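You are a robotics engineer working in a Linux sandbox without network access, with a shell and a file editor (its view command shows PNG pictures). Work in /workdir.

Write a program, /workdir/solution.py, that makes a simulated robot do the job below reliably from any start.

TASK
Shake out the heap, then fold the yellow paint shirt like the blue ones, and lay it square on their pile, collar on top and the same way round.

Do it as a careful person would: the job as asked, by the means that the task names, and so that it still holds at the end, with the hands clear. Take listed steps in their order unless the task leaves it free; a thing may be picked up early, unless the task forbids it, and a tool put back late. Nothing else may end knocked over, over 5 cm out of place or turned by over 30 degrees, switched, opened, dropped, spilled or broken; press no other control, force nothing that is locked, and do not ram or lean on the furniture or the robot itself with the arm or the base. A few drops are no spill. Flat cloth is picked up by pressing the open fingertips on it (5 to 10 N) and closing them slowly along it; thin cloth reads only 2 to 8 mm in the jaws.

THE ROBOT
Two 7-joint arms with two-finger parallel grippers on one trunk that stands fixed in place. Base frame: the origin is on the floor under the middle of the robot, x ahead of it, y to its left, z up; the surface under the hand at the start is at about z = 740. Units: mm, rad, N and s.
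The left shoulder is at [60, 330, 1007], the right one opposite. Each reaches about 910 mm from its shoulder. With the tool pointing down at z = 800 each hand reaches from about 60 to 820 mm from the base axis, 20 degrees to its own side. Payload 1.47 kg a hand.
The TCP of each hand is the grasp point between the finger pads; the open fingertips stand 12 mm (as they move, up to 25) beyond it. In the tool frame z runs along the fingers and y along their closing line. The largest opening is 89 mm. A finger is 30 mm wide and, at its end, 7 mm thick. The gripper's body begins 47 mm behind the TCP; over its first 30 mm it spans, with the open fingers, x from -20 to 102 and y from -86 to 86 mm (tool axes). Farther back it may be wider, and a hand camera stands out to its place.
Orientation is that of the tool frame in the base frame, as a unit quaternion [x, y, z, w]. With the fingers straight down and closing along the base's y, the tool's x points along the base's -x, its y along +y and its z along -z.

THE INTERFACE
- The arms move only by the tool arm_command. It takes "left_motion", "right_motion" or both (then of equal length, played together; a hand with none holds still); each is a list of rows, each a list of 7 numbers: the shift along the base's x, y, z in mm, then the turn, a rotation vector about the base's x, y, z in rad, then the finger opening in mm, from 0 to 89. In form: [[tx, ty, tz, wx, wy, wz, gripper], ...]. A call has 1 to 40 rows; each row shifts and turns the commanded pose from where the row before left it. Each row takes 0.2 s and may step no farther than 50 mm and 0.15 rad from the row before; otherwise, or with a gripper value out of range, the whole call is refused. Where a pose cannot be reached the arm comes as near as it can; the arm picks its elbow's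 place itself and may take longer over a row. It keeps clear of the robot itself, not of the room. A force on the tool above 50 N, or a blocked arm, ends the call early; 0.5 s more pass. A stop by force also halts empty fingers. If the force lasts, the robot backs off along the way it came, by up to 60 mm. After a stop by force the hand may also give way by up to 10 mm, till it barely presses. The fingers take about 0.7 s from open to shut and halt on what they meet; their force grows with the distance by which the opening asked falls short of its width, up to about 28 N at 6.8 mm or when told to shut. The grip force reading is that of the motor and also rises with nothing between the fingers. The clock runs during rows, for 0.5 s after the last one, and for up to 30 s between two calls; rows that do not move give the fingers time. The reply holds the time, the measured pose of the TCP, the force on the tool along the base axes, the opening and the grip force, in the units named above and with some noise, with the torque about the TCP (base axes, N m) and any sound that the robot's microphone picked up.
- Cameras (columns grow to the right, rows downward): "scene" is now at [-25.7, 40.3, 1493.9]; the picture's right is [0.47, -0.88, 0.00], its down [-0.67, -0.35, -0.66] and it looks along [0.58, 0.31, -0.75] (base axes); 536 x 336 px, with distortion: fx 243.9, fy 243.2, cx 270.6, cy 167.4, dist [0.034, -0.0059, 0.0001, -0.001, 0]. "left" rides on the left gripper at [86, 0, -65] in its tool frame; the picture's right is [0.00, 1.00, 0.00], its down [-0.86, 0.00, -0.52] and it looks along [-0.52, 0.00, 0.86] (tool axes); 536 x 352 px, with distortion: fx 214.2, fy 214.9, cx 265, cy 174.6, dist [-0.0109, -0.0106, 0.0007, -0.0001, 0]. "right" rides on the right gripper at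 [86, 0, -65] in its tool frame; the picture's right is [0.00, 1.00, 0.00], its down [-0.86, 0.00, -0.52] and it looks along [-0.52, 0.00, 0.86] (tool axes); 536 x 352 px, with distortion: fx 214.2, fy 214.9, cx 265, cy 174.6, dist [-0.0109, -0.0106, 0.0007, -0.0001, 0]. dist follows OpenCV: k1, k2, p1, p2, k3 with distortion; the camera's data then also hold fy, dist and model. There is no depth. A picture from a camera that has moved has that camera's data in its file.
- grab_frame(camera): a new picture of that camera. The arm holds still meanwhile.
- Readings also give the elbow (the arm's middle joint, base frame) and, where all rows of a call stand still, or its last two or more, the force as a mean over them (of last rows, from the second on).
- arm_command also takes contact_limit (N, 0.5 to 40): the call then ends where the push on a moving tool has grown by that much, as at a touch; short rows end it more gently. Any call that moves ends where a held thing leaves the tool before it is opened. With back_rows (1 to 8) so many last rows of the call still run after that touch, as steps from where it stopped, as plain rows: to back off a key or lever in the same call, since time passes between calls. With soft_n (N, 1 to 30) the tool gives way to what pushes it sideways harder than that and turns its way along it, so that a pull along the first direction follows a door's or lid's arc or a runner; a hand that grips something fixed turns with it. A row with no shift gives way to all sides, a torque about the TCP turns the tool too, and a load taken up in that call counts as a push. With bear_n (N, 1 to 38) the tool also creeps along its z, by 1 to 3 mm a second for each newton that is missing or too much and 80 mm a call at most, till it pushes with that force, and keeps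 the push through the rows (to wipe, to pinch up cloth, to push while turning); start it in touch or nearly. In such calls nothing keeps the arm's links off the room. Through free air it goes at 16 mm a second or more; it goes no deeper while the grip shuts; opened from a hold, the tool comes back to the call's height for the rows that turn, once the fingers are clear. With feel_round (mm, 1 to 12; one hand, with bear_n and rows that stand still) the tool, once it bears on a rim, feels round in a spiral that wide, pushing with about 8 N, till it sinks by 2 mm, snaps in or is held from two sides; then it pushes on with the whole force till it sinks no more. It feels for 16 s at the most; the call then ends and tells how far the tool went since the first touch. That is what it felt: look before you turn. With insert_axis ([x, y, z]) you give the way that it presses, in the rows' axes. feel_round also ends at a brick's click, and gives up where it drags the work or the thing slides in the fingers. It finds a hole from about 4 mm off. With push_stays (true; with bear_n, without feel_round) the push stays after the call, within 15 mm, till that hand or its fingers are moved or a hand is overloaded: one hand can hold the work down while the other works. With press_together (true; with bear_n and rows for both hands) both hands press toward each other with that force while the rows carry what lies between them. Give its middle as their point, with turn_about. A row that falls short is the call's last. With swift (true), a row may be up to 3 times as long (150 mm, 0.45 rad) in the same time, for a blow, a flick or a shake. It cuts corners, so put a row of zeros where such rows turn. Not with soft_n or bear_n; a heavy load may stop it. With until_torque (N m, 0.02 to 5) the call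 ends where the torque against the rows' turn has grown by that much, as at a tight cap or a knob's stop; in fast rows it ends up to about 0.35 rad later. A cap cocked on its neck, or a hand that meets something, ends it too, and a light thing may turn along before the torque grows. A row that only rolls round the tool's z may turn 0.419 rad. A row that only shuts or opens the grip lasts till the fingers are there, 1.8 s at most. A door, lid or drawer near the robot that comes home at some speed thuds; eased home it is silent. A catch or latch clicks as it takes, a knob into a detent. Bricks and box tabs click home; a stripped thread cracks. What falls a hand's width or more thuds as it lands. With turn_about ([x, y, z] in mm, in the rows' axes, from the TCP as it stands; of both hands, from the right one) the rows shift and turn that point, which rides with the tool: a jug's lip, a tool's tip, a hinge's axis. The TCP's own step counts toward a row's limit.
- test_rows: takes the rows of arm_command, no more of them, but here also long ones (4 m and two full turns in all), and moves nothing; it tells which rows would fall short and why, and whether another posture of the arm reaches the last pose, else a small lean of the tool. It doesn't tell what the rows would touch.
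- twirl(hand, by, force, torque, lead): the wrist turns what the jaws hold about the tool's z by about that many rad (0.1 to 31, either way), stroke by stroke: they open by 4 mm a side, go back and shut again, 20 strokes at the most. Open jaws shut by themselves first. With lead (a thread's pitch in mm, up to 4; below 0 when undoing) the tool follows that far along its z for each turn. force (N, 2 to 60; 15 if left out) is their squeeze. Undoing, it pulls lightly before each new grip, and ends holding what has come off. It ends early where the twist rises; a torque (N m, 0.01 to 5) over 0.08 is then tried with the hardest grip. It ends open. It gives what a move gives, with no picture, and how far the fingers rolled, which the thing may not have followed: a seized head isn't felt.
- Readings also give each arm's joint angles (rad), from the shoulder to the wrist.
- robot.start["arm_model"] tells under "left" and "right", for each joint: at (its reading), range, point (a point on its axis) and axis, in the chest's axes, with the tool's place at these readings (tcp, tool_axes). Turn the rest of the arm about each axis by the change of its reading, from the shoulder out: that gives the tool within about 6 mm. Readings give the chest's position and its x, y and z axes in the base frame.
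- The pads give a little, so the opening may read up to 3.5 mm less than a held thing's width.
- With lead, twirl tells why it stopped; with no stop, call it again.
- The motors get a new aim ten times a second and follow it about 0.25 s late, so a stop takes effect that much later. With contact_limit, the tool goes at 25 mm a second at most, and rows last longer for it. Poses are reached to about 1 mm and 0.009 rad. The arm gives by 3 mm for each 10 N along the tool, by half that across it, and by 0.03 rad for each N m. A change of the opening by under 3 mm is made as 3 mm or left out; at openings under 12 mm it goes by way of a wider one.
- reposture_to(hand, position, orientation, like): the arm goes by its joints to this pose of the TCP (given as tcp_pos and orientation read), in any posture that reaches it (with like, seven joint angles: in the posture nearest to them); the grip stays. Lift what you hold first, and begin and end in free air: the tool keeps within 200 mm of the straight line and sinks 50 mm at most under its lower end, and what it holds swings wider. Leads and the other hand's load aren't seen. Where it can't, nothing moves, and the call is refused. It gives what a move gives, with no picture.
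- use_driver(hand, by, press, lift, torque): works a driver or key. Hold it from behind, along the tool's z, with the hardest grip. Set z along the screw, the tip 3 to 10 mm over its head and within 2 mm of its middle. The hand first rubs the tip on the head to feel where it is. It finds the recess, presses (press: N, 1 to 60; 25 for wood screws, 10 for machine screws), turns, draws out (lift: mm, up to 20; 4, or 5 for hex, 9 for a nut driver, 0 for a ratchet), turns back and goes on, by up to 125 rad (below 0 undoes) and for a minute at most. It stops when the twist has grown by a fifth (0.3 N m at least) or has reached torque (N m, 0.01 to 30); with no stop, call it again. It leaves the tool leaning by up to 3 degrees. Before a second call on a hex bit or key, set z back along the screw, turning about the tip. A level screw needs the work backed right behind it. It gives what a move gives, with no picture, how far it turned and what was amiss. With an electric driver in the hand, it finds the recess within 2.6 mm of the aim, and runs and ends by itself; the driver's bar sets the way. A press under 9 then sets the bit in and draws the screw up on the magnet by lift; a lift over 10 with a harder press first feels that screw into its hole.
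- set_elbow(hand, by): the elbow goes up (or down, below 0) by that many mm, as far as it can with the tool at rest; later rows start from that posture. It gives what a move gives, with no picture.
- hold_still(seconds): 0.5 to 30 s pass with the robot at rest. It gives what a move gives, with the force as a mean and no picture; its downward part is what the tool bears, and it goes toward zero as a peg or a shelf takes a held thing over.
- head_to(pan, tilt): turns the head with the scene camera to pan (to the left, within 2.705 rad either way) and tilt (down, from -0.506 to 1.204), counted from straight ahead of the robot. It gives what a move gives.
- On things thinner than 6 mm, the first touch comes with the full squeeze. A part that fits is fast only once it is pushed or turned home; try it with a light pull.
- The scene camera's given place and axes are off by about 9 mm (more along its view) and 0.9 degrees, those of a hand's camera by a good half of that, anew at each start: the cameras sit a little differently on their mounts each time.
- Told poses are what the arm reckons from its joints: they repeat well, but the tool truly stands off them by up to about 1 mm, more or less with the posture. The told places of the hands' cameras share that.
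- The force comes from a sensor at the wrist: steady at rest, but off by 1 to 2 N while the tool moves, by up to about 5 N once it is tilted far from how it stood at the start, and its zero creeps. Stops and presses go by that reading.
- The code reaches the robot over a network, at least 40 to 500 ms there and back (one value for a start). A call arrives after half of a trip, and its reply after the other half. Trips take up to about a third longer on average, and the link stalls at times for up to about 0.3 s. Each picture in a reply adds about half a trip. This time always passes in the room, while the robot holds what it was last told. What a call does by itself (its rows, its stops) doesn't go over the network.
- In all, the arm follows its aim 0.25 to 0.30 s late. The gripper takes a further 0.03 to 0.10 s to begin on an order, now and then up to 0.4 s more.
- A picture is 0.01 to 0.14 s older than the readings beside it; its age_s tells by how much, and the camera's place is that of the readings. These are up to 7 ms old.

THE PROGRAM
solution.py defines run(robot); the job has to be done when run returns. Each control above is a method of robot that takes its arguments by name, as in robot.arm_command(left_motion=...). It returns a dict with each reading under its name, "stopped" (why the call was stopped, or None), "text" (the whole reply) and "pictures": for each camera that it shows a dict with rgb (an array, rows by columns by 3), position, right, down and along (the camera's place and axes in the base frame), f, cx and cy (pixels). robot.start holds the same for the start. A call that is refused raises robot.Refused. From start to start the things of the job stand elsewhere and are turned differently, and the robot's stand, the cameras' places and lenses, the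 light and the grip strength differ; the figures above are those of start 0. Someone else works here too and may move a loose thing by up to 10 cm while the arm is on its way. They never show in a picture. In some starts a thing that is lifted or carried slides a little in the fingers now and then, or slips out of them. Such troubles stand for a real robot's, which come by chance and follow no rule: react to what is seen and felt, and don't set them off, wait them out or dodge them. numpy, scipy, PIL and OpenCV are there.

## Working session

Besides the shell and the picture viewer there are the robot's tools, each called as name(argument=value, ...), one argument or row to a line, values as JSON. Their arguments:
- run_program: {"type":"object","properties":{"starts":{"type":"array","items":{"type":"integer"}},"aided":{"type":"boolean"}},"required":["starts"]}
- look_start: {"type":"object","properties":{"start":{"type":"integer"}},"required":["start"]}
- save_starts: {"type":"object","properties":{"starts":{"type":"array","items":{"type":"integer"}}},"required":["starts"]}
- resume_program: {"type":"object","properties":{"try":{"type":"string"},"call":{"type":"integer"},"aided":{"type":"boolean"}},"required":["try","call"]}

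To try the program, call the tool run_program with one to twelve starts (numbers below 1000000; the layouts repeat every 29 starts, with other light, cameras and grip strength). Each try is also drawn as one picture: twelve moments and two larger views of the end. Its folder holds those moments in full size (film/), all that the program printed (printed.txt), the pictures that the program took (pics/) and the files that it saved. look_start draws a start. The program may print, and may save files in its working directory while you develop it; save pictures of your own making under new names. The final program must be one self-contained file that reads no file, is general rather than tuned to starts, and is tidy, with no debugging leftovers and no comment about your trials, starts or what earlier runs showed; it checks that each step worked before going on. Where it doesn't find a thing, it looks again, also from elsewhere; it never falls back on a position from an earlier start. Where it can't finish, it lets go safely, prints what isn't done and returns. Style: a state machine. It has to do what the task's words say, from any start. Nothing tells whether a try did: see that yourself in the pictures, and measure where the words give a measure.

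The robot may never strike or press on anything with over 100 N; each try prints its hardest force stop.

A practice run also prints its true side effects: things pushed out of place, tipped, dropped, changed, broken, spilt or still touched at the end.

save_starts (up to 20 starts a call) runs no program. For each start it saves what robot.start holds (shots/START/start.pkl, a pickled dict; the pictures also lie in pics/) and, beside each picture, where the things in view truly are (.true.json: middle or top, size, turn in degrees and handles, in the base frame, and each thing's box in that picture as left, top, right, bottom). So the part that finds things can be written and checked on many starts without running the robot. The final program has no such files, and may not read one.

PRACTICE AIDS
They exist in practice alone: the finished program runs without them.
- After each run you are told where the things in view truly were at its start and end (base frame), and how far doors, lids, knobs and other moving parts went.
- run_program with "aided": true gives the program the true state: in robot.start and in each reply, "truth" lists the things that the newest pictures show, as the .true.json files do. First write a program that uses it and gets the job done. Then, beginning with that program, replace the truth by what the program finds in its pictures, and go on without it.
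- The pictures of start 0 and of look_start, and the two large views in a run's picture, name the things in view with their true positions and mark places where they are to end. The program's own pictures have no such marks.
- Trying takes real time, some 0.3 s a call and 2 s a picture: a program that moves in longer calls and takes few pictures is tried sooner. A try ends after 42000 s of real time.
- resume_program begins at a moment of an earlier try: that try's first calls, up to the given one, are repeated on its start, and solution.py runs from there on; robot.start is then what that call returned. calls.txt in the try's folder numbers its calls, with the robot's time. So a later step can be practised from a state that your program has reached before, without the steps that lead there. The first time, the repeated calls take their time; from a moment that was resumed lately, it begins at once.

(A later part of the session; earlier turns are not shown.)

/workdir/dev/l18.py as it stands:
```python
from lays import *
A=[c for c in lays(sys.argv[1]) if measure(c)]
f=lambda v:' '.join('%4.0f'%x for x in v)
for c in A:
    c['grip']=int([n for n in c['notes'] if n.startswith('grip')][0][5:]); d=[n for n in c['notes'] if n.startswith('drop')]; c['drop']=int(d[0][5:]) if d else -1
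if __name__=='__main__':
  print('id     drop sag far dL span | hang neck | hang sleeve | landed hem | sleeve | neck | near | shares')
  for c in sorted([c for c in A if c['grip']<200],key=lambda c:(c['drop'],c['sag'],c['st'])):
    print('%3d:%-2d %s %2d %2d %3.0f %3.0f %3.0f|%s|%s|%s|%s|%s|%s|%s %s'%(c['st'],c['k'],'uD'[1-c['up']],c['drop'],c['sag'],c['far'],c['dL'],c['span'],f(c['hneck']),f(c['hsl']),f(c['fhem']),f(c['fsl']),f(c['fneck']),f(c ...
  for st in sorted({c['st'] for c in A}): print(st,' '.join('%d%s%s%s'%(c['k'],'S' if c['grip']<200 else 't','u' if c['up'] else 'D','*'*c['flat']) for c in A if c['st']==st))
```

```bash
cd /workdir && sed -n 420,800p dev/main.py
```

```text
# An open hand just above the cloth. Where sweep is not zero, the finger on that side stays put
# while the other one sweeps the cloth's edge up to it.
Grasp = namedtuple("Grasp", "pose sweep")


class Interrupted(Exception):
    """A step did not go as planned."""


class FellShort(Interrupted):
    """An arm could not follow its rows."""


def tool_turn(spin, lean):
    return Rotation.from_rotvec([lean[1], -lean[0], 0]) * Rotation.from_euler("z", spin) * Rotation.from_euler("x", np.pi)


def bearing(hand, xy):
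    return heading_of(np.asarray(xy)[:2] - SHOULDER[hand][:2])


def stretch(hand, tip, lean):
    tilt = length(lean)
    along = np.r_[np.sinc(tilt / np.pi) * np.asarray(lean), -np.cos(tilt)]
    wrist = np.asarray(tip) - (247 + TIP) * along - SHOULDER[hand]
    return float(np.hypot(length(wrist - (wrist @ along) * along) - 76, wrist @ along))


def least_lean(hand, tip, wanted=(0, 0), limit=EASY_STRETCH, toward=None):
    """The lean of the fingers nearest to a wanted one with which the arm reaches a point."""
    leans = [wanted + tilt * unit(toward or bearing(hand, tip)) for tilt in rad(np.arange(0, 80, 2))]
    return min(leans, key=lambda lean: max(stretch(hand, tip, lean), limit))


def far_limit(y):
    """How far ahead the right hand can hold cloth up at this y."""
    return SHOULDER[RIGHT][0] + np.sqrt(max(800 ** 2 - (y - SHOULDER[RIGHT][1]) ** 2, 300 ** 2))


class Pose:
    """A hand's fingertip point, the heading of its camera side, the lean of its fingers and their opening."""

    def __init__(self, hand, tip, spin, opening, lean=None):
        self.hand, self.tip, self.spin, self.opening = hand, np.array(tip, float), float(spin), float(opening)
        self.lean = least_lean(hand, self.tip) if lean is None else np.array(lean, float)
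        self.turn = tool_turn(self.spin, self.lean)
        self.tcp = self.tip - TIP * self.turn.as_matrix()[:, 2]
        self.height = self.tip[2] - TABLE

    def to(self, xy, height, spin=None, opening=None, lean=None):
        """This hand at another place; the height counts from the table."""
        return Pose(self.hand, [*xy[:2], TABLE + height], self.spin if spin is None else spin,
                    self.opening if opening is None else opening, lean)

    def shifted(self, x=0.0, y=0.0, z=0.0, opening=None):
        tip = self.tip + [x, y, z]
        lean = self.lean if stretch(self.hand, tip, self.lean) < FULL_STRETCH + 6 else None
        return Pose(self.hand, tip, self.spin, self.opening if opening is None else opening, lean)

    def toward(self, other, share):
        def mix(a, b):
            return a + (b - a) * share

        tip, spin, lean = mix(self.tip, other.tip), mix(self.spin, other.spin), mix(self.lean, other.lean)
        return Pose(self.hand, tip, spin, other.opening, lean)

    def row_to(self, other):
        return np.r_[other.tcp - self.tcp, (other.turn * self.turn.inv()).as_rotvec(), other.opening]

    def balls(self):
        """Middles and radii of balls that enclose the hand."""
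        finger = FINGER + [0, self.opening / 2, 0, 0]
        balls = np.vstack([BODY, finger, finger * [1, -1, 1, 1]])
        return self.tcp + self.turn.apply(balls[:, :3]), balls[:, 3]


def plan_grasp(hand, xy, ridge, inward=None, turn=0.0, least_tilt=0):
    """A pinch at a point that raises a fold along a heading, or None where the hand does not reach.

    With an inward direction it sweeps up the cloth's edge. The wrist is left room to turn the cloth afterwards.
    """
    if length(xy - SHOULDER[hand][:2]) < 178:
        return None
    outward = bearing(hand, xy)
    wanted = wrap(ridge, outward - turn / 2, np.pi)
    best, least = None, np.inf
    for share in (0, 0.25, 0.5, 0.75, 1):
        spin = wanted + share * wrap(outward - wanted, 0, np.pi)
        ahead, across = unit(wrap(spin, outward, np.pi)), unit(spin + np.pi / 2)
        sweep = np.zeros(2) if inward is None else across * (across @ inward)
        for tilt in rad(np.arange(least_tilt, 37, 3)):
            end = np.array([*(xy + min(12, 50 * tilt) * ahead), TABLE + 7 + 15 * np.sin(tilt)])
            start, effort = end - [*(sweep * GAPE / 2), 0], tilt + 0.4 * abs(spin - wanted)
            if effort < least and all(stretch(hand, tip, tilt * ahead) <= FULL_STRETCH + 2 for tip in (start, end)):
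                best, least = Grasp(Pose(hand, start, spin, GAPE, tilt * ahead), sweep), effort
    return best


def hands_clear(left, right):
    """Whether two poses keep the grippers apart and the arms uncrossed."""
    (left_middles, radii), (right_middles, _) = left.balls(), right.balls()
    gap = (cdist(left_middles, right_middles) - radii - radii[:, None]).min()
    line = np.degrees(wrap(heading_of(left.tip - right.tip), rad(90)))
    least_span = np.interp(line, [10, 40, 120, 170], [200, 170, 170, 225])
    return gap > 18 and -25 < line < 205 and length(left.tip - right.tip) > least_span


def raised(poses, height):
    """Poses higher up; a right hand that would rise under the left forearm leans out of its way."""
    poses = [pose.shifted(z=height) for pose in poses]
    apart = poses[0].tip - poses[-1].tip
    if length(apart) > 180 and abs(heading_of(apart)) < rad(35):
        poses[1] = poses[1].to(poses[1].tip, poses[1].height, lean=poses[1].lean + [0, rad(0.25) * height])
    return poses


class Pair:
    """Both hands side by side on one end of the folded cloth, leaning away from each other."""

    def __init__(self, middle, across, half, inward, gape, cant):
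        """Across heads from the right hand to the left; cant lowers the finger that sweeps."""
        self.half, self.grasps = half, []
        for hand, side, tilt in ((LEFT, 1, rad(-16)), (RIGHT, -1, rad(22))):
            height = 10 + 15 * abs(np.sin(tilt)) + gape / 2 * np.sin(cant)
            place = middle + side * half * unit(across) - inward * gape / 2
            lean = tilt * unit(across) + cant * inward
            self.grasps.append(Grasp(self.pose(hand, place, height, across, gape, lean), inward))

    @staticmethod
    def pose(hand, xy, height, across, opening, lean):
        """Any lean that the reach calls for is along y, which keeps the right wrist off the left shoulder."""
        tip = [*xy, TABLE + height]
        return Pose(hand, tip, wrap(across, rad(45)), opening, least_lean(hand, tip, lean, FULL_STRETCH, rad(90)))

    def at(self, middle, across, height, dodge=0.0):
        """The shut hands elsewhere; dodge leans the right wrist back, out from under the left forearm."""
        return [self.pose(hand, middle + side * self.half * unit(across), height, across, 0,
                          tilt * unit(across) + roll * unit(across + np.pi / 2))
                for hand, side, tilt, roll in ((LEFT, 1, rad(-16), 0), (RIGHT, -1, rad(25), dodge))]


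def hem_pair(frame, sides, grip):
    """Both hands on the hem of the strip, which lies between two values of u."""
    middle = frame.place(np.mean(sides), grip)
    return Pair(middle, frame.heading - np.pi / 2, max(np.ptp(sides) / 2 - 24, 58), frame.v, GAPE, rad(3))


class Arms:
    """Turns poses into rows, and keeps track of where the hands were sent."""

    def __init__(self, robot):
        self.robot, self.reading, self.pose = robot, robot.start, {}
        for hand, way in ((LEFT, 1), (RIGHT, -1)):
            wrist = way * self.reading[hand + "_joint angles"][6]
            self.measure(hand, bearing(hand, self.reading[hand + "_tcp_pos"]) + wrist, self.reading[hand + "_width"])

    def measure(self, hand, spin_near, opening):
        turn = Rotation.from_quat(self.reading[hand + "_orientation"])
        along = turn.as_matrix()[:, 2]
        lean = along[:2] / np.sinc(np.arccos(np.clip(-along[2], -1, 1)) / np.pi)
        spin = heading_of((Rotation.from_rotvec([-lean[1], lean[0], 0]) * turn).as_matrix()[:, 0])
        tip = np.array(self.reading[hand + "_tcp_pos"]) + TIP * along
        self.pose[hand] = Pose(hand, tip, wrap(spin, spin_near), min(opening, 89), lean)

    def path_through(self, hands, stations):
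        path = [{hand: self.pose[hand] for hand in hands}]
        for *poses, step in stations:
            start = path[-1]
            goal = {**start, **{p.hand: p for p in poses}}
            for count in range(1, 200):
                part = [{h: start[h].toward(goal[h], k / count) for h in hands} for k in range(count + 1)]
                rows = np.array([a[h].row_to(b[h]) for a, b in zip(part, part[1:]) for h in hands])
                shift, turn = (np.linalg.norm(rows[:, k:k + 3], axis=1).max() for k in (0, 3))
                if shift <= step and turn <= (0.38 if step > 48 else 0.14):
                    break
            path += part[1:]
        return path

    def move(self, *stations, **options):
        """Pass through stations, each a tuple of poses and, last, the longest step in mm on the way there."""
        hands = [hand for hand in HANDS if any(p.hand == hand for *poses, _ in stations for p in poses)]
        path = self.path_through(hands, stations)
        if any(step > 48 for *_, step in stations):
            options["swift"] = True
        for first in range(0, len(path) - 1, 40):
            part = path[first:first + 41]
            motions = {h + "_motion": [a[h].row_to(b[h]).tolist() for a, b in zip(part, part[1:])] for h in hands}
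            try:
                self.reading = self.robot.arm_command(**motions, **options)
            except self.robot.Refused as refusal:
                raise Interrupted(refusal) from refusal
            stopped = self.reading["stopped"]
            astray = max(length(part[-1][hand].tcp - self.reading[hand + "_tcp_pos"]) for hand in hands)
            if astray > 8 and not stopped or "out of reach" in self.reading["text"]: note("astray %.0f" % astray, [l[:150] for l in self.reading["text"].split("\n") if "out of reach" in l])  #DEV
            for hand in hands:
                goal = self.pose[hand] = part[-1][hand]
                cut_short = (stopped or astray > 40) and goal.opening > 10
                if stopped or astray > 15 or length(motions[hand + "_motion"][-1][:3]) < 25:
                    self.measure(hand, goal.spin, self.reading[hand + "_width"] if cut_short else goal.opening)
            if stopped and "contact_limit" in options:
                return
            if stopped:
                raise Interrupted(stopped)
            if astray > 40:
                raise FellShort(f"a hand stayed {astray:.0f} mm short of its place")

    def raise_elbows(self):
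        """Bring back up any elbow that has swung out to the side."""
        for hand in HANDS:
            sunk = ELBOW_HEIGHT - self.reading[hand + "_elbow"][2]
            if sunk > 50:
                try:
                    self.reading = self.robot.set_elbow(hand=hand, by=sunk)
                except self.robot.Refused:
                    continue
                self.measure(hand, self.pose[hand].spin, self.pose[hand].opening)
                note("elbow", hand, round(sunk), self.reading[hand + "_elbow"], self.reading[hand + "_joint angles"], self.reading["text"][:150].replace("\n", " "))  #DEV

    def holds(self, hand):
        return self.pose[hand].opening < 10 and 0.8 < self.reading[hand + "_width"] < 25

    def require_hold(self, *hands):
        for hand in hands:
            if not self.holds(hand):
                raise Interrupted(f"the cloth is not in the {hand} hand")

    def pinch(self, *grasps, feel=False):
        """Press the open fingertips on the cloth and close them slowly along it; feel for its height where unsure."""
        def above(height):
            return raised([grasp.pose for grasp in grasps], height)

        if feel:
            self.move((*above(200), 110), (*above(140), 40))
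            self.move((*above(0), 20), contact_limit=3)
        else:
            self.move((*above(100), 110), (*above(32), 70))
            self.move((*above(0), 17), contact_limit=12)
            if any(self.pose[grasp.pose.hand].height > grasp.pose.height + 20 for grasp in grasps):
                raise Interrupted("the fingers met something above the table")
        start = [self.pose[grasp.pose.hand] for grasp in grasps]
        stations = [(*start, 48)] * 4
        for share in (0.75, 0.52, 0.32, 0, 0):
            nudge = 0.3 * (len(stations) % 2)  # a row that only shuts the grip would last much longer
            stations.append((*[p.shifted(*(g.sweep * (p.opening * (1 - share) - 4) / 2 + nudge), opening=p.opening * share)
                               for p, g in zip(start, grasps)], 48))
        self.move(*stations, bear_n=7)
        for pose in start:
            self.pose[pose.hand] = self.pose[pose.hand].shifted(z=-3)
        self.require_hold(*[pose.hand for pose in start])

    def letting_go(self):
        """The stations that open the shut hands and lift both clear."""
        opened = [p.shifted(opening=30) for p in self.pose.values() if p.opening < 10]
        low = [p for p in self.pose.values() if p.height < 170]
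        lifted = [p.shifted(z=40, opening=44) for p in low]
        clear = [p.shifted(y=-70 * (p.hand == RIGHT), z=130, opening=44) for p in low]
        return [(*opened, 48)] * (2 if opened else 0) + [(*lifted, 48), (*clear, 100)] * bool(low)

    def line_of_hands(self):
        apart = self.pose[LEFT].tip - self.pose[RIGHT].tip
        return wrap(heading_of(apart), rad(90)), length(apart)


class Table:
    """What is known of the table: its front edge, the pile, and the things on either side of the free part."""

    def __init__(self, front):
        self.front, self.pile = front, None
        self.basket_side, self.woodwork_side = -1000.0, 2000.0
        self.spread_from = self.fold_from = None

    def update(self, picture):
        self.pile = find_pile(picture) or self.pile
        self.basket_side = find_basket_side(picture, self.front) or self.basket_side
        self.woodwork_side = find_woodwork_side(picture, self.front) or self.woodwork_side
        if self.pile:
            pile_side = max(self.pile.place(FOLDED / 2 * [u, v])[1] for u in (-1, 1) for v in (-1, 1))
            self.spread_from = max(pile_side + 72, self.basket_side + 40, 150)
            self.fold_from = max(pile_side + 60, self.basket_side + 92, 198)

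    def spot(self, ahead, along):
        """A place on the free part."""
        return np.array([self.front + ahead, self.spread_from + along])

    def steepest(self, xy, span, margin):
        """The greatest heading at which a span from a place ends a margin short of the woodwork."""
        return np.arcsin(np.clip((self.woodwork_side - margin - xy[1]) / span, 0.5, 1))

    def has_room(self, grasp, pile_margin=10):
        """Whether the fingers stand on the table and the hand keeps clear of all on it."""
        if not grasp:
            return False
        for pose in grasp.pose.shifted(z=-9), grasp.pose.shifted(*grasp.sweep * GAPE / 2, -9, opening=0):
            middles, radii = pose.balls()
            x, y, height = (middles - [0, 0, TABLE]).T
            beyond = ([*(np.abs(self.pile.local(middles[:, :2])) - FOLDED / 2 - pile_margin).T, height - PILE_HEIGHT - 2],
                      [self.front + 335 - x, y - self.basket_side - 8, height - BASKET_HEIGHT - 2],
                      [self.woodwork_side - 10 - y, height - WOODWORK_HEIGHT])
            if any((np.linalg.norm(np.maximum(gaps, 0), axis=0) < radii).any() for gaps in beyond):
                return False
            if not self.front - 22 < x[height < 20].min() < self.front + 560:
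                return False
        return True

    def has_room_for(self, pair):
        """The balls round the fingers are generous, so beside the pile they may overlap it a little."""
        return all(self.has_room(grasp, -12) for grasp in pair.grasps)

    def first_with_room(self, grasps):
        return next(filter(self.has_room, grasps), None)


def shaking(poses, times):
    up, down = (*poses, 120), (*[p.shifted(z=-100) for p in poses], 120)
    return [up] + [down, down, up, up] * times


def flap_stations(pair, side, reach, line):
    """Stations that carry a side over its fold line; reach is how far from the middle each hand holds it."""
    stations = []
    for share in (0.2, 0.4, 0.6, 0.8, 1):
        at = [(side * (line[hand] + (reach[hand] - line[hand]) * np.cos(share * np.pi) + 10 * share),
               8 + 0.85 * (reach[hand] - line[hand]) * np.sin(share * np.pi) + loft * share)
              for hand, loft in ((RIGHT, 10), (LEFT, 15))]
        stations.append((*pair(*at), 42))
    return stations


# ---------------------------------------------------------------- the job

MOST_LIFTS, MOST_SETBACKS = 44, 16
EDGE_LIMIT, BULGE_LIMIT = 25.0, 15.0  # how far a neat fold may differ from the pile, and stick out
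SAG = 30.0  # a slack top edge spreads the lower one
LAID_HEADING = rad(88)  # from hem to collar, as the shirt lies for folding
PARCEL = FOLDED - 12  # folded cloth widens and lengthens a little as it is carried
HALF_STRIP = PARCEL[0] / 2


class Job:
    """A state machine: each state checks what it finds, does one step and returns the next state.

    survey -> shake_out -> assess <-> lay_by_ends / lay_by_side, till the shirt lies flat, face down and with its
    near side folded in -> fold_far_side -> fold_in_half -> stack -> inspect. An untidy result is shaken out again.
    """

    def __init__(self, robot):
        self.robot, self.arms = robot, Arms(robot)
        self.mount_error = np.zeros(6)
        self.table = self.picture = self.shirt = self.frame = self.laid_line = self.grasps = self.grip = self.resume = None
        self.lays, self.setbacks, self.lifts, self.extra_depth = [], [], 0, 0

    def run(self):
        state = self.survey
        while state:
            note(state.__name__)  #DEV
            try:
                state = state()
            except Interrupted as reason:
                note("interrupted", reason)  #DEV
                print(f"{state.__name__} broke off: {str(reason)[:90]}")
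                state = self.after_setback(state, reason)

    def after_setback(self, state, reason):
        """Choose the way out of a state that broke off, and where to take the job up again."""
        if state == self.give_up:
            return None
        self.setbacks.append(state)
        self.extra_depth = (self.extra_depth + 5) % 15
        if len(self.setbacks) > MOST_SETBACKS:
            return self.give_up
        if state not in (self.back_off, self.recover):
            repeatable = state in (self.fold_in_half, self.stack, self.inspect) and self.setbacks[-3:] != [state] * 3
            self.resume = state if repeatable or state == self.survey else self.assess
        return self.back_off if isinstance(reason, FellShort) and state != self.back_off else self.recover

    # -- looking

    def parking(self, y=-170.0):
        return self.arms.pose[RIGHT].to([370, y], 270, spin=rad(50), opening=GAPE)
```

```bash
cd /workdir && sed -n 800,1228p dev/main.py
```

```text
    def look(self, xy, height):
        """Let go, park the right hand and take a picture from above a point with the left one."""
        eye = self.arms.pose[LEFT].to(np.asarray(xy) - [50, 0], height, spin=0, opening=89, lean=[rad(18), 0])
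        station = (eye, self.parking(min(-170, xy[1] - 250)), 120)
        self.arms.move(*self.arms.letting_go(), station, station)
        self.arms.raise_elbows()
        return remounted(self.robot.grab_frame(camera=LEFT)["pictures"][LEFT], self.mount_error)

    def look_at_shirt(self, xy, height, level):
        """Find the shirt as it lies at a level above the table; look from elsewhere too if it is not in view."""
        elsewhere = (self.table.spot(260, 220), 500), (self.table.pile.origin + 60, 480), (self.table.spot(260, 370), 500)
        for place, up in ((xy, height), *elsewhere):
            self.picture = self.look(place, up)
            self.shirt = Shirt(self.picture, TABLE + level)
            if self.shirt.found:
                return self.shirt
        raise Interrupted("the shirt is not in view")

    def survey(self):
        """Find the table's edge, the pile and the heap, and learn how the camera sits."""
        for xy in ([510, 300], [440, 150], [560, 50], [400, 400]):
            picture = self.look(xy, 500)
            if not self.table:
                front = find_front_edge(picture)
                if front is None:
                    continue
                self.table = Table(front)
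                self.mount_error = find_mount_error([self.robot.start["pictures"][LEFT], picture], front)
                picture = remounted(picture, self.mount_error)
            self.table.update(picture)
            if self.table.pile:
                note("table", {k: np.round(getattr(v, "origin", v)).tolist() for k, v in vars(self.table).items()})  #DEV
                self.shirt = Shirt(picture)
                return self.shake_out if self.shirt.found else self.assess
        print("Not done: nothing was folded, since the pile or the table's edge was not found.")
        return None

    def assess(self):
        """Look at the shirt on the table and choose how to go on."""
        former_area = self.shirt.area if self.shirt.found else 0
        shirt = self.look_at_shirt(self.table.spot(260, 220), 500, 5)
        self.table.update(self.picture)
        laid = self.lays[-1:] == [self.lay_by_side]
        self.frame, score, misfit = shirt.fit_pattern(LAID_HEADING if laid else None)
        flat, face_down = self.lies_flat(misfit), area(shirt.ink) < 400
        note("score %.2f area %.0f print %.0f heading %.0f" % (score, shirt.area, area(shirt.ink), np.degrees(self.frame.heading)), "FLAT" * bool(flat), shirt=shirt, frame=self.frame)  #DEV
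        if self.lays.count(self.lay_by_side) < V.get("flips", 0): flat = False  #DEV
        if flat and face_down and self.table.has_room_for(hem_pair(self.frame, (-HALF_STRIP, HALF_STRIP), HEM_GRIP[1])):
            return self.fold_far_side
        if self.lifts >= MOST_LIFTS:
            return self.give_up
        if self.arms.reading["clock"] > V.get("limit", 1e9): return self.give_up  #DEV
        if V.get("flips") and self.lays.count(self.lay_by_side) >= 8: self.lays = [self.lay_by_side] * 7  #DEV
        if not self.lifts or self.lays.count(self.lay_by_side) >= 8:
            return self.shake_out
        in_place = laid and shirt.area > 70000 and abs(self.frame.heading - LAID_HEADING) < rad(30)
        self.grasps = (in_place and self.choose_far_side(face_down)
                       or score > 0.26 and shirt.area > 54000 and self.choose_side())
        return self.lay_by_side if self.grasps else self.open_further(score, former_area)

    def open_further(self, score, former_area):
        """Choose the next hold on a shirt that shows no whole side within reach."""
        shirt, tips = self.shirt, [self.frame.place(SLEEVE_TIP * [side, 1]) for side in (1, -1)]
        from_sleeve = {corner: min(length(corner.place - tip) for tip in tips) for corner in shirt.corners}
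        no_gain = self.lays[-2:] == [self.lay_by_ends] * 2 and shirt.area < 1.1 * former_area
        sleeves = [corner for corner in shirt.corners if from_sleeve[corner] < 90]
        self.grasps = ((score > 0.4 or shirt.area > 90000) and self.choose_ends(sleeves)
                       or self.lays[-1:] == [self.lay_by_ends] and self.choose_neighbours()
                       or not no_gain and self.choose_ends(shirt.corners[:7]))
        if self.grasps and self.lays.count(self.lay_by_ends) < 5:
            return self.lay_by_ends
        if score > 0.35:
            shirt.corners.sort(key=from_sleeve.get)
        elif not self.lays:  # what hung lowest in the last shake is a true corner, and lies nearest to the pile
            shirt.corners.sort(key=lambda corner: corner.place[1])
        return self.shake_out

    def lies_flat(self, misfit):
        """Whether the near side is folded in, and the hem, far side, far sleeve and collar lie as in the pattern."""
        u, v = RIM.T
        parts = (u > -70) & (v < 5), (u > 100) & (v < 225), (u > 150) & (v >= 225), (u > -60) & (v > 375)
        shares = [(misfit[part] < 20).mean() for part in parts]
        near = np.array([-self.shirt.span(self.frame, 0, level)[0] for level in (40, 130, 220, 300, 360)])
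        note("shares", np.round(shares, 2), "near", np.round(near))  #DEV
        return (min(shares) > 0.7 and np.abs(near - HALF_STRIP).max() < 24 and abs(near.mean() - HALF_STRIP) < 16
                and np.ptp(near) < 32 and abs(self.frame.heading - LAID_HEADING) < rad(20))

    # -- choosing where to take hold

    def usable(self, grasps):
        return all(map(self.table.has_room, grasps)) and hands_clear(*[grasp.pose for grasp in grasps])

    def side_grasps(self, side, hem, sleeve, grip):
        """Pinches for the right hand beside a hem corner and for the left at a point on the sleeve, if both have room.

        Grip tells where that point lies in the pattern.
        """
        frame, self.grip = self.frame, grip
        at = {LEFT: sleeve, RIGHT: hem + axes(frame.heading) @ ((HEM_GRIP - HEM_CORNER) * [side, 1])}
        turn, ways = wrap(rad(80) - frame.heading), ((16, -side * frame.u), (22, None), (36, None))
        tilts = {LEFT: 0, RIGHT: 15 if abs(frame.heading) < rad(45) else 0}  # clear of the left forearm
        choices = [[plan_grasp(hand, self.shirt.nearest_inside(at[hand], depth + self.extra_depth),
                               frame.heading, inward, turn, tilts[hand]) for depth, inward in ways] for hand in HANDS]
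        return next(filter(self.usable, product(*choices)), None)

    def grasps_by_tip(self, side, hem, tip):
        sleeve = tip + axes(self.frame.heading) @ ((SLEEVE_GRIP - SLEEVE_TIP) * [side, 1])
        return self.side_grasps(side, hem, sleeve, SLEEVE_GRIP)

    def choose_far_side(self, face_down):
        """Held by its tip, a sleeve is drawn straight; held at the shoulder, the body hangs without pleats."""
        hem, tip = self.shirt.far_corners(self.frame)
        shoulder = None if face_down else self.shirt.far_shoulder(self.frame, hem)
        return (shoulder is not None and self.side_grasps(1, hem, shoulder - 18 * self.frame.v, SHOULDER_GRIP)
                or self.grasps_by_tip(1, hem, tip))

    def choose_side(self):
        """The sleeve and the hem corner of whichever side lies most like the pattern."""
        shirt, frame, choices = self.shirt, self.frame, []
        for side in (1, -1):
            hem, tip = frame.place(HEM_CORNER * [side, 1]), frame.place(SLEEVE_TIP * [side, 1])
            hem_seen, tip_seen = shirt.nearest_edge(hem), shirt.nearest_edge(tip)
            hem_off, tip_off = length(hem_seen - hem), length(tip_seen - tip)
            hem_seen = next((c.place for c in shirt.corners if length(c.place - hem) < hem_off + 25), hem_seen)
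            ends = [c for c in shirt.corners if length(c.place - tip) < 90 and side * frame.local(c.place)[0] > 180]
            if tip_off > 22 and ends:
                end = max(ends, key=lambda c: side * frame.local(c.place)[0])
                tip_seen, tip_off = end.inside(30) + 30 * side * frame.u, min(tip_off, 45)
            grasps = hem_off <= 120 and tip_off <= 50 and self.grasps_by_tip(side, hem_seen, tip_seen)
            if grasps:
                choices.append((hem_off + 2 * tip_off + 60 * (side < 0), grasps))
        return min(choices, key=lambda choice: choice[0])[1] if choices else None

    def choose_corner(self, hand, corner, turn=0.0, least_tilt=0):
        return self.table.first_with_room(
            plan_grasp(hand, corner.inside(depth + self.extra_depth), heading_of(corner.inward), None, turn, least_tilt)
            for depth in (22, 38))

    def best_pair(self, pairs):
        """Pinches on the best of some pairs of corners, each given with a merit; sharp corners count for more."""
        choices = []
        for left, right, merit in pairs:
            turn = wrap(rad(75) - heading_of(left.place - right.place))
            grasps = [self.choose_corner(LEFT, left, turn), self.choose_corner(RIGHT, right, turn, 15 * (turn > rad(45)))]
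            if self.usable(grasps):
                choices.append((merit - 300 * (left.bluntness + right.bluntness) - 30 * abs(turn), grasps))
        return max(choices, key=lambda choice: choice[0])[1] if choices else None

    def choose_ends(self, corners):
        """The two corners that lie farthest apart."""
        pairs = [(left, right, length(left.place - right.place)) for left in corners for right in corners]
        return self.best_pair(pair for pair in pairs if pair[2] > 380)

    def choose_neighbours(self):
        """Laid by opposite corners, the shirt lies doubled: keep the right hand's corner, and take one that hung down."""
        hung = {corner: self.laid_line.local(corner.place)[0] for corner in self.shirt.corners}
        kept = [corner for corner in hung if length(corner.place - self.laid_line.origin) < 70]
        return self.best_pair((left, right, 0.3 * hung[left]) for left in hung for right in kept
                              if hung[left] > 130 and left.bluntness < 0.38)

    # -- opening the shirt

    def shake_out(self):
        """Take the shirt by a corner that lies on the free table, unless it is folded: that corner has all layers."""
        folded = self.lifts and cdist(self.shirt.edge, self.shirt.edge).max() < 330
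        for corner in [] if folded else self.shirt.corners:
            grasp = self.choose_corner(LEFT, corner)
            if grasp:
                self.arms.pinch(grasp)
                return self.shake
        return self.pick_up

    def pick_up(self):
        """Take the shirt by its top layer wherever it lies, such as on the pile."""
        front = self.table.front
        place = np.clip(points(self.shirt.mask).mean(0), [front + 100, -150], [front + 450, 700])
        shirt = self.look_at_shirt(place, 420, PILE_HEIGHT)
        spot = shirt.nearest_inside(shirt.edge[np.argmax(shirt.edge.sum(1))], 45)
        grasp = spot[0] > front + 20 and plan_grasp(LEFT, spot, bearing(LEFT, spot))
        if not grasp:
            return self.give_up
        self.arms.pinch(grasp, feel=True)
        return self.shake

    def shake(self):
        """Lift the shirt with the left hand, shake it and draw it out along the table."""
        self.lifts, self.lays = self.lifts + 1, []
        hand = self.arms.pose[LEFT]
        tail = self.table.spot(130, 5)
        head = tail + 450 * unit(min(rad(75), self.table.steepest(tail, 450, 125)))
        high = hand.to(tail + [40, 20], 595, spin=rad(10), lean=[rad(40), 0])
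        self.arms.move((hand.shifted(z=np.clip(300 - hand.height, 0, 120)), 120), *shaking([high], 2))
        self.arms.require_hold(LEFT)
        self.arms.move((high.to(tail, 480, lean=[rad(25), 0]), 65), (high.to((tail + head) / 2, 245), 65),
                       (high.to(head, 22), 65))
        return self.assess

    def hold_up(self, pair, span, slack):
        """Lift the cloth with both hands and draw it taut between them; gives the span."""
        lifted, high = raised([self.arms.pose[hand] for hand in HANDS], 110), pair(span)
        stations = [(*lifted, 110)]
        for share in (0.25, 0.5, 0.75):
            left, right = (a.toward(b, share) for a, b in zip(lifted, high))
            apart = left.tip - right.tip
            widen = max(min(span, 300) / length(apart) - 1, 0)
            stations.append((left.shifted(*apart * widen), right, 110))
        self.arms.move(*stations, (*high, 110), (*high, 110))
        self.arms.require_hold(*HANDS)
        self.arms.move((*pair(span + slack), 6), contact_limit=2)
        self.arms.require_hold(*HANDS)
        note("span", self.arms.line_of_hands()[1], scene=True)  #DEV
        return self.arms.line_of_hands()[1] - 8

    def lay_by_ends(self):
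        """Stretch the shirt between two corners, shake it and draw it down toward the robot."""
        self.arms.pinch(*self.grasps)
        self.lifts, self.lays = self.lifts + 1, self.lays + [self.lay_by_ends]
        held, (line, span) = dict(self.arms.pose), self.arms.line_of_hands()
        end = self.table.spot(np.clip(350 - self.table.front, 40, 60), 0)
        end += np.array([-15, 25]) * (self.lays.count(self.lay_by_ends) % 2 == 0)  # a second lay goes elsewhere
        heading = min(rad(np.arange(78, 61, -2)),  # so that the right hand can reach the far hem afterwards
                      key=lambda a: max(length(Frame(end, a).place(285, 125) - SHOULDER[RIGHT][:2]), 800))

        def pair(right, height, span, rise=0.0):
            """Both hands, a span apart; a rise lifts them, and takes the left one higher and farther out."""
            left = Frame(right, heading).place(0.7 * rise, np.sqrt(max(span ** 2 - 0.85 * rise ** 2, 150 ** 2)))
            return [held[hand].to(xy, height + share * rise, held[hand].spin + heading - line)
                    for hand, xy, share in ((LEFT, left, 1.05), (RIGHT, right, 0.45))]

        def start_for(end, way):
            return end + min(265, far_limit(end[1] - 50) - end[0]) * unit(way)

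        start, rise = start_for(end, heading - np.pi / 2), 0
        span = self.hold_up(lambda d: pair(start - [50, 0] + min(240 - d / 2, 45) * unit(heading), 350, d),
                            span - 10, max(40, 540 - span))
        if span < 380:  # held by a short edge, it hangs lower and spreads wider than the hands
            end, heading, rise = np.array([end[0], self.table.spread_from + 90]), rad(90), 155
            start = start_for(end, rad(-20))
        heading = min(heading, self.table.steepest(end, span, 60))
        self.laid_line = Frame(end, heading)
        self.arms.move(*shaking(pair(start, 350, span, rise), 1), (*pair(start, 300, span, rise), 60),
                       (*pair(0.4 * start + 0.6 * end, 135, span, rise / 3), 55), (*pair(end, 18, span), 50))
        return self.assess

    def lay_by_side(self):
        """Hang the shirt by one side, lay it flat toward the robot and fold the held side in."""
        self.arms.pinch(*self.grasps)
        self.lifts, self.lays = self.lifts + 1, self.lays + [self.lay_by_side]
        held, (_, span) = dict(self.arms.pose), self.arms.line_of_hands()
        goal = Frame([max(self.table.front + 135, 385), self.table.fold_from + 12], LAID_HEADING)

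        def pair(right, left, span):
            """Each hand by its u and its height, a span apart."""
            across, up = np.subtract(left, right)
            along = np.sqrt(max(span ** 2 - across ** 2 - up ** 2, 100 ** 2))
            turn = goal.heading - self.frame.heading - (np.arctan2(across, along) if right[0] > -50 else 0)
            return [held[LEFT].to(goal.place(left[0], HEM_GRIP[1] + along), left[1], held[LEFT].spin + turn),
                    held[RIGHT].to(goal.place(right[0], HEM_GRIP[1]), right[1], held[RIGHT].spin + turn)]

        lead = self.grip[0] - HEM_GRIP[0]  # so much more cloth hangs from the left hand
        flat_span, far = length(self.grip - HEM_GRIP), min(far_limit(goal.origin[1] + HEM_GRIP[1]) - goal.origin[0], 235)
        span, rise, sag = max(span - 10, flat_span - 25), 0.9 * lead, SAG
        if "ways" in V and self.grip is SHOULDER_GRIP: V["n"] = V.get("n", -1) + 1; drop, sag = V["ways"][V["n"] % len(V["ways"])]; rise -= drop; note("drop", drop)  #DEV
        note("sag", int(sag)); note("grip", int(self.grip[0]))  #DEV
        top = self.grip[0] + SLEEVE_TIP[0] + 40
        span = self.hold_up(lambda d: pair((far - 20, top - rise), (far + 60, top), d), span, max(30, flat_span + 45 - span))
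        high, low = (pair((far, up - rise), (far + out, up), span - sag) for out, up in ((115, top), (105, top - 45)))
        down = np.array([(far - 25, 275), (45, 205), (-55, 118), (-111, 42)])
        leads = lead * np.array([(-0.15, 0.66), (-0.45, 0.62), (-0.56, 0.68), (-0.72, 0.59)])
        self.arms.move(*shaking(high, 1), (*high, 100), (*low, 50),
                       *[(*pair(right, left, span - share * sag), 55)
                         for right, left, share in zip(down, down + leads, (1, 0.7, 0.3, 0))])
        self.arms.require_hold(*HANDS)
        reach, line = {LEFT: self.grip[0], RIGHT: HEM_GRIP[0]}, {LEFT: HALF_STRIP - 5 + 0.23 * lead, RIGHT: HALF_STRIP - 5}
        self.arms.move(*flap_stations(lambda right, left: pair(right, left, span - 8), -1, reach, line)[1:])
        self.extra_depth = 0
        return self.assess

    # -- folding

    def fold_far_side(self):
        """Fold the far side in, making up for half of what the near side is off."""
        frame, shirt = self.frame, self.shirt
        hem = np.array([shirt.span(frame, 0, 25)[1], shirt.span(frame, 1, 110)[0]])
        tip = frame.local(shirt.nearest_edge(frame.place(SLEEVE_TIP)))
        grip = {RIGHT: hem + HEM_GRIP - HEM_CORNER + self.extra_depth * np.array([-0.6, 0.6]),
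                LEFT: tip + SLEEVE_GRIP - SLEEVE_TIP - [0.6 * self.extra_depth, 0]}
        grasps = [plan_grasp(hand, frame.place(grip[hand]), frame.heading, -frame.u) for hand in HANDS]
        if not self.usable(grasps):
            self.grasps = self.choose_side()
            return self.lay_by_side if self.grasps else self.start_over
        self.arms.pinch(*grasps)
        held = dict(self.arms.pose)

        def pair(right, left):
            return [held[h].to(frame.place(u, grip[h][1]), height) for h, (u, height) in ((LEFT, left), (RIGHT, right))]

        line = {hand: HALF_STRIP + (HALF_STRIP + shirt.span(frame, 0, level)[0]) / 2 + allowance
                for hand, level, allowance in ((LEFT, 330, 7), (RIGHT, 30, -15))}
        self.arms.move(*flap_stations(pair, 1, {hand: grip[hand][0] for hand in HANDS}, line))
        return self.fold_in_half

    def fold_in_half(self):
        """Draw the strip toward the pile by its hem, and lay the hem over onto the collar half."""
        shirt = self.look_at_shirt(self.frame.place(0, 210), 380, 10)
        box = shirt.box(self.frame.heading)
        note("strip %.0f x %.0f bulge %.0f fill %.2f" % box[1:], np.round([shirt.span(box.frame, 0, v) for v in (30, 120, 210, 300, 370)]).tolist(), shirt=shirt)  #DEV
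        if abs(box.width - 2 * HALF_STRIP) > 19 or not 395 < box.length < 440 or box.bulge > 28 or box.fill < 0.92:
            print(f"The strip is untidy: {box.width:.0f} x {box.length:.0f} mm, {box.bulge:.0f} mm sticking out.")
            return self.start_over
        frame = self.frame = box.frame
        across, grip, fold = frame.heading - np.pi / 2, 24 + self.extra_depth / 2, NECK_POINT[1] - 5 - PARCEL[1]
        pair = hem_pair(frame, shirt.span(frame, 0, grip), grip)
        if not self.table.has_room_for(pair):
            return self.start_over
        self.arms.pinch(*pair.grasps)
        fold_at = self.table.fold_from - frame.origin[1]
        radius = fold - 5 - grip
        start = fold_at - 5 - radius
        drawing = (15, 45), (-25, 75), (start + 6, 75)
        stations = [(*pair.at(frame.place(0, v), across, height), 40) for v, height in drawing]
        stations += [(*pair.at(frame.place(-2 * t, start + radius * (1 - np.cos(t))), across,
                               8 + 0.88 * radius * np.sin(t) + 8 * t, rad(22) * np.sin(t)), 46)
                     for t in rad(np.arange(45, 181, 15))]
        self.arms.move(*stations)
        self.frame = Frame(frame.place(0, fold_at), frame.heading)
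        return self.stack

    def stack(self):
        """Lift the folded shirt by the corners of its fold and lay it on the pile, which turns it face up."""
        shirt = self.look_at_shirt(self.frame.place(40, 20), 420, 14)
        pile = self.table.pile = find_pile(self.picture) or self.table.pile
        box = shirt.box(self.frame.heading)
        note("parcel %.0f x %.0f bulge %.0f fill %.2f" % box[1:], box.frame.origin.round(), "%.0f" % np.degrees(box.frame.heading), "pile", pile.origin.round(), "%.0f" % np.degrees(pile.heading), shirt=shirt)  #DEV
        if (np.abs([box.width, box.length] - PARCEL) > [20, 24]).any() or box.bulge > 14 or box.fill < 0.88:
            print(f"The folded shirt is untidy: {box.width:.0f} x {box.length:.0f} mm, {box.bulge:.0f} mm sticking out.")
            return self.start_over
        frame = self.frame = box.frame
        across, goal = frame.heading - np.pi / 2, pile.heading + np.pi / 2
        grip = np.mean([shirt.span(frame, 1, u)[0] for u in (-70, 70)]) + 26 + self.extra_depth / 2
        sides = shirt.span(frame, 0, grip)
        pair = Pair(frame.place(np.mean(sides), grip), across, max(np.ptp(sides) / 2 - 22, 58), frame.v, 52, rad(5))
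        if not self.table.has_room_for(pair):
            return self.start_over
        self.arms.pinch(*pair.grasps)
        lifted = frame.place(0, grip + 50)
        midway = (lifted + pile.origin + [0, 200]) / 2
        self.arms.move((*pair.at(frame.place(0, grip + 10), across, 60), 40), (*pair.at(lifted, across, 155, rad(22)), 40),
                       (*pair.at(midway, (across + goal) / 2, PILE_HEIGHT + 250, rad(15)), 40))
        self.arms.require_hold(*HANDS)
        note("hanging", scene=True)  #DEV
        path = [(125, 250)] * 6 + [(118, 205), (80, 165), (14, 110), (-64, 48), (-96, 19)]  # the swing dies down first
        shift = 7 - (box.length - PARCEL[1]) / 2
        self.arms.move(*[(*pair.at(pile.place(0, v + shift), goal, PILE_HEIGHT + height), 35) for v, height in path])
        note("laid", scene=True)  #DEV
        return self.inspect

    def inspect(self):
        """Measure the shirt on the pile."""
        pile = self.table.pile
        shirt = self.look_at_shirt(pile.origin, 380, PILE_HEIGHT + 12)
        box, outline = shirt.box(pile.heading), pile.local(shirt.edge)
        edges_off = np.abs(np.r_[outline.min(0) + FOLDED / 2, outline.max(0) - FOLDED / 2]).max()
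        askew = abs(np.degrees(box.frame.heading - pile.heading))
        blue_showing = area(morph(shirt.view.blue & ~shirt.mask, cv2.MORPH_OPEN, 8))
        face_up = area(shirt.ink) > 3000 and abs(box.frame.local(points(hull_of(shirt.ink)).mean(0))[0]) < 18
        note("stacked %.0f x %.0f bulge %.0f fill %.2f" % box[1:], "edges", np.r_[outline.min(0) + FOLDED / 2, outline.max(0) - FOLDED / 2].round(), "askew %.0f blue %.0f ink %.0f" % (askew, blue_showing, area(shirt.ink)), face_up, shirt=shirt, scene=True)  #DEV
        print(f"On the pile: {box.width:.0f} x {box.length:.0f} mm, edges within {edges_off:.0f} mm, "
              f"{box.bulge:.0f} mm sticking out.")
        share = 0.82 if self.lifts <= MOST_LIFTS - 12 else 1  # keep well within the limits while another go is possible
        square = max(*np.abs([box.width, box.length] - FOLDED), edges_off) < share * EDGE_LIMIT and askew < 6
        neat = box.bulge < share * BULGE_LIMIT and box.fill > 0.89
        note("verdict", square and neat and face_up and blue_showing < 3500)  #DEV
        if V.get("again"): return self.start_over  #DEV
        if square and neat and face_up and blue_showing < 3500:
            print("Done.")
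            return None
        return self.start_over

    # -- when a step fails

    def start_over(self):
        if self.arms.reading["clock"] > V.get("limit", 1e9): return self.give_up  #DEV
        return self.shake_out if self.lifts <= MOST_LIFTS - 4 else self.give_up

    def set_down(self):
        """Clear the other hand away from cloth that still hangs from one, and draw it out on the free table."""
        left, right = self.arms.pose[LEFT], self.arms.pose[RIGHT]

        def clear(hand, sideways, away):
            opened = hand.shifted(opening=GAPE)
            self.arms.move((opened, 48), (opened, 48), (opened.shifted(y=sideways, z=30), 70), (away, 100))

        if self.arms.holds(LEFT) and left.height > 90:
            clear(right, -70, self.parking())
            self.shake()
        elif self.arms.holds(RIGHT) and right.height > 90:
            clear(left, 70, left.to(self.table.spot(260, 440), max(left.height, 300), opening=GAPE))
            start, end = self.table.spot(330, 20), self.table.spot(90, 50)
            start[0] = min(start[0], far_limit(start[1]))
            self.arms.move((right.shifted(z=max(300 - right.height, 0)), 70), (right.to(start, 400), 70),
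                           (right.to(start, 260), 55), (right.to(end, 30), 55))

    def back_off(self):
        """Ease the hands up and apart, with the right wrist away from the left shoulder."""
        left, right = self.arms.pose[LEFT], self.arms.pose[RIGHT]
        tip = right.tip + [0, -12, 30]
        lean = least_lean(RIGHT, tip, right.lean * [0.7, 1], FULL_STRETCH, rad(90))
        self.arms.move((left.shifted(*20 * unit(self.arms.line_of_hands()[0]), 30),
                        Pose(RIGHT, tip, right.spin, right.opening, lean), 12), contact_limit=15)
        return self.recover

    def recover(self):
        self.set_down()
        return self.resume

    def give_up(self):
        print("Not done: the yellow shirt does not lie neatly folded and square on the pile.")
        self.set_down()
        self.arms.move(*self.arms.letting_go())
        return None


def run(robot):
    import sys; sys.path.insert(0, "/workdir/dev"); import devlog  #DEV
    robot = devlog.attach(robot, globals())  #DEV
    Job(robot).run()
    devlog.finish()  #DEV
```

```bash
cd /workdir && grep -h "stacked" runs/018_start*/detail.txt | cut -c1-200; ls runs | tail -15; python dev/l18.py 018 | cut -c1-220
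```

```text
## <13> stacked 176 x 238 bulge 8 fill 0.94 edges [-4. -3. -7.  9.] askew 1 blue 0 ink 6044 True
## <13> stacked 192 x 232 bulge 7 fill 0.96 edges [-16.   1.  -1.   7.] askew 3 blue 0 ink 6232 False
## <17> stacked 197 x 236 bulge 4 fill 0.94 edges [-2.  1. 12. 11.] askew 2 blue 0 ink 6088 True
## <13> stacked 204 x 241 bulge 4 fill 0.89 edges [-6.  3. 20. 13.] askew 6 blue 0 ink 5764 True
## <13> stacked 190 x 237 bulge 4 fill 0.93 edges [-6. -2.  4.  9.] askew 1 blue 0 ink 6396 True
## <13> stacked 175 x 222 bulge 7 fill 0.94 edges [-0.  6. -2.  0.] askew 0 blue 0 ink 6128 True
017_start171
017_start172
017_start173
018_start174
018_start175
018_start178
018_start181
018_start186
018_start188
018_start191
018_start193
018_start197
018_start200
018_start201
018_start211
id     drop sag far dL span | hang neck | hang sleeve | landed hem | sleeve | neck | near | shares
174:8  D  0  5 234  59 362|  -7   44 -205|   5  -67 -438| 140   -6| 206  291| -10  404|  86   83   71|9 9 9 9 FLAT
175:6  D  0  5 192  57 353|  15   46 -214|  -9  -49 -446| 139   -5| 176  309| -11  404|  90   90   79|9 9 8 9 FLAT
178:6  D  0  5 234  54 345|  10   64 -202| -30  -52 -430| 138   -8| 147  313|  -6  408|  90   88   80|9 9 6 9 
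181:10 D  0  5 184  46 364|  -8   43 -212| -11  -85 -438| 141    7| 197  279|  -0  408|  68   80   82|9 9 8 9 FLAT
186:12 D  0  5 198  52 372| -11   25 -227| -35  -85 -441| 139    1| 155  281|  12  399|  96   83   69|9 9 5 9 
191:4  D  0  5 171  63 375|  -1   26 -195|   1  -63 -431| 131   16| 217  308| -17  416|  90   88   79|9 9 9 9 FLAT
193:10 D  0  5 194  60 372|   1   33 -213|  -1  -68 -445| 141    3| 219  296|  -8  413|  84   89   86|9 9 9 9 FLAT
197:10 D  0  5 163  64 363|  -1   52 -209| -11  -60 -442| 148    4| 149  323| -12  410| 105   95   80|9 9 5 9 
211:6  D  0  5 197  49 356|   2   37 -214|  -3  -88 -442| 150   -9| 191  287|   1  410|  90   88   83|9 9 8 9 FLAT
175:8  D  0 30 191  49 360| -10   41 -212|   5  -64 -438| 137   -9| 225  297|  -2  398|  78   87   87|9 9 9 9 FLAT
186:14 D  0 30 195  33 370|  -8   41 -214|  -3  -78 -439| 117  -22| 229  276|   6  393|  78   89   95|9 9 9 9 FLAT
188:4  D  0 30 144  48 370|  -2   39 -213|  -9  -78 -443| 128   -2| 211  302|  -3  410|  90   90   87|9 9 9 7 FLAT
191:8  D  0 30 169  56 374| -14   26 -216| -21 -101 -428|  98   18| 120  264|  -7  382|  31   61   80|4 2 5 9 
200:4  D  0 30 158  38 361|  -0   49 -226|   0  -54 -462| 152  -10| 241  299|   6  408|  95  100  102|9 9 9 9 FLAT
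175:12 D 35  5 190  47 357|  -9   25 -203| -31 -132 -413|  69  -20| 209  242|   1  397|  21   71   84|5 3 9 9 
181:6  D 35  5 181  45 355|   4   19 -214| -12 -111 -430| 116  -37| 215  254|   6  394|  73   87   93|9 9 9 9 FLAT
188:10 D 35  5 146  49 361|  -5   28 -217| -28  -97 -432| 126   -1| 180  265|  -3  403|  73   81   81|9 9 8 9 FLAT
191:12 D 35  5 170  46 377|  -7   12 -210| -27 -146 -417|  92   33| 196  237|   6  400|  23   65   88|4 0 9 9 
193:4  D 35  5 193  39 356|  18   27 -221|  -0 -102 -446| 152  -15| 243  312|   1  411| 102  101  103|9 9 9 9 FLAT
197:4  D 35  5 162  38 359|  -2   45 -214|   9  -69 -451| 148    8| 241  313|  -1  412|  92   90   89|9 9 9 9 FLAT
200:6  D 35  5 157  56 361|  -7   37 -209| -23  -90 -432| 127  -20| 172  269|  -5  398|  87   88   86|9 9 7 9 
201:6  D 35  5 199  45 360|  -3    6 -228| -34 -145 -422| 111  -24| 194  220|  22  391|  61   89  102|9 9 7 9 
174:6  D 35 30 233  52 365|   9   42 -213|   2  -87 -438| 150   -4| 231  317|  -4  414|  99   96   90|9 9 9 9 FLAT
178:4  D 35 30 233  44 370|   1   37 -212|  14  -91 -439| 146    0| 229  311|  -3  420|  87   90   85|9 9 9 9 FLAT
181:8  D 35 30 181  54 359|  -8   37 -201| -12  -87 -424| 123  -20| 200  272|  -4  402|  91   86   81|9 9 8 9 FLAT
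186:6  D 35 30 195  54 363|   4   25 -217|   4  -80 -437| 141  -14| 186  286| -10  404|  95   92   84|9 9 7 9 FLAT
193:6  D 35 30 193  49 367|  10   34 -214|   4  -93 -440| 137  -17| 176  289|  -1  409|  96   93   85|9 9 7 9 
197:6  D 35 30 162  54 362| -18   31 -204| -32  -97 -416| 122   -2| 203  272| -11  399|  56   64   69|9 4 9 9 
200:12 D 35 30 157  58 365| -10   21 -219| -33 -123 -420| 119  -15| 189  247|  -1  394|  80   90   92|9 9 4 9 
174 3tD 4tD* 5tu* 6SD* 7tu 8SD* 9tu 10tD*
175 3tu 4tD 5tu 6SD* 7tu 8SD* 9tu 10tD 11tu 12SD 13tu 14tD
178 3tu* 4SD* 5tu 6SD 7tD 8tD 9tD 10tD 11tD 12tD 13tD
181 3tD 4tD 5tu 6SD* 7tu 8SD* 9tu 10SD*
186 3tu 4tD 5tu* 6SD* 7tu 8tD* 9tu 10tD 11tu 12SD 13tu 14SD*
188 3tu 4SD* 5tu 6tD 7tD 8tD* 9tu 10SD*
191 3tu 4SD* 5tu 6tD 7tu 8SD 9tD 10tD 11tu 12SD 13tu
193 3tu 4SD* 5tu* 6SD 7tD 8tD* 9tu* 10SD*
197 3tu 4SD* 5tu 6SD 7tu 8tD 9tu 10SD 11tD 12tD
200 3tu* 4SD* 5tu 6SD 7tD 8tD 9tD 10tD 11tu 12SD 13tD
201 3tu 4tD 5tu* 6SD 7tu 8tD 9tD 10tD 11tD 12tD 13tD 14tD
211 3tu 4tD 5tu 6SD* 7tD 8tD* 9tu 10tD*
```

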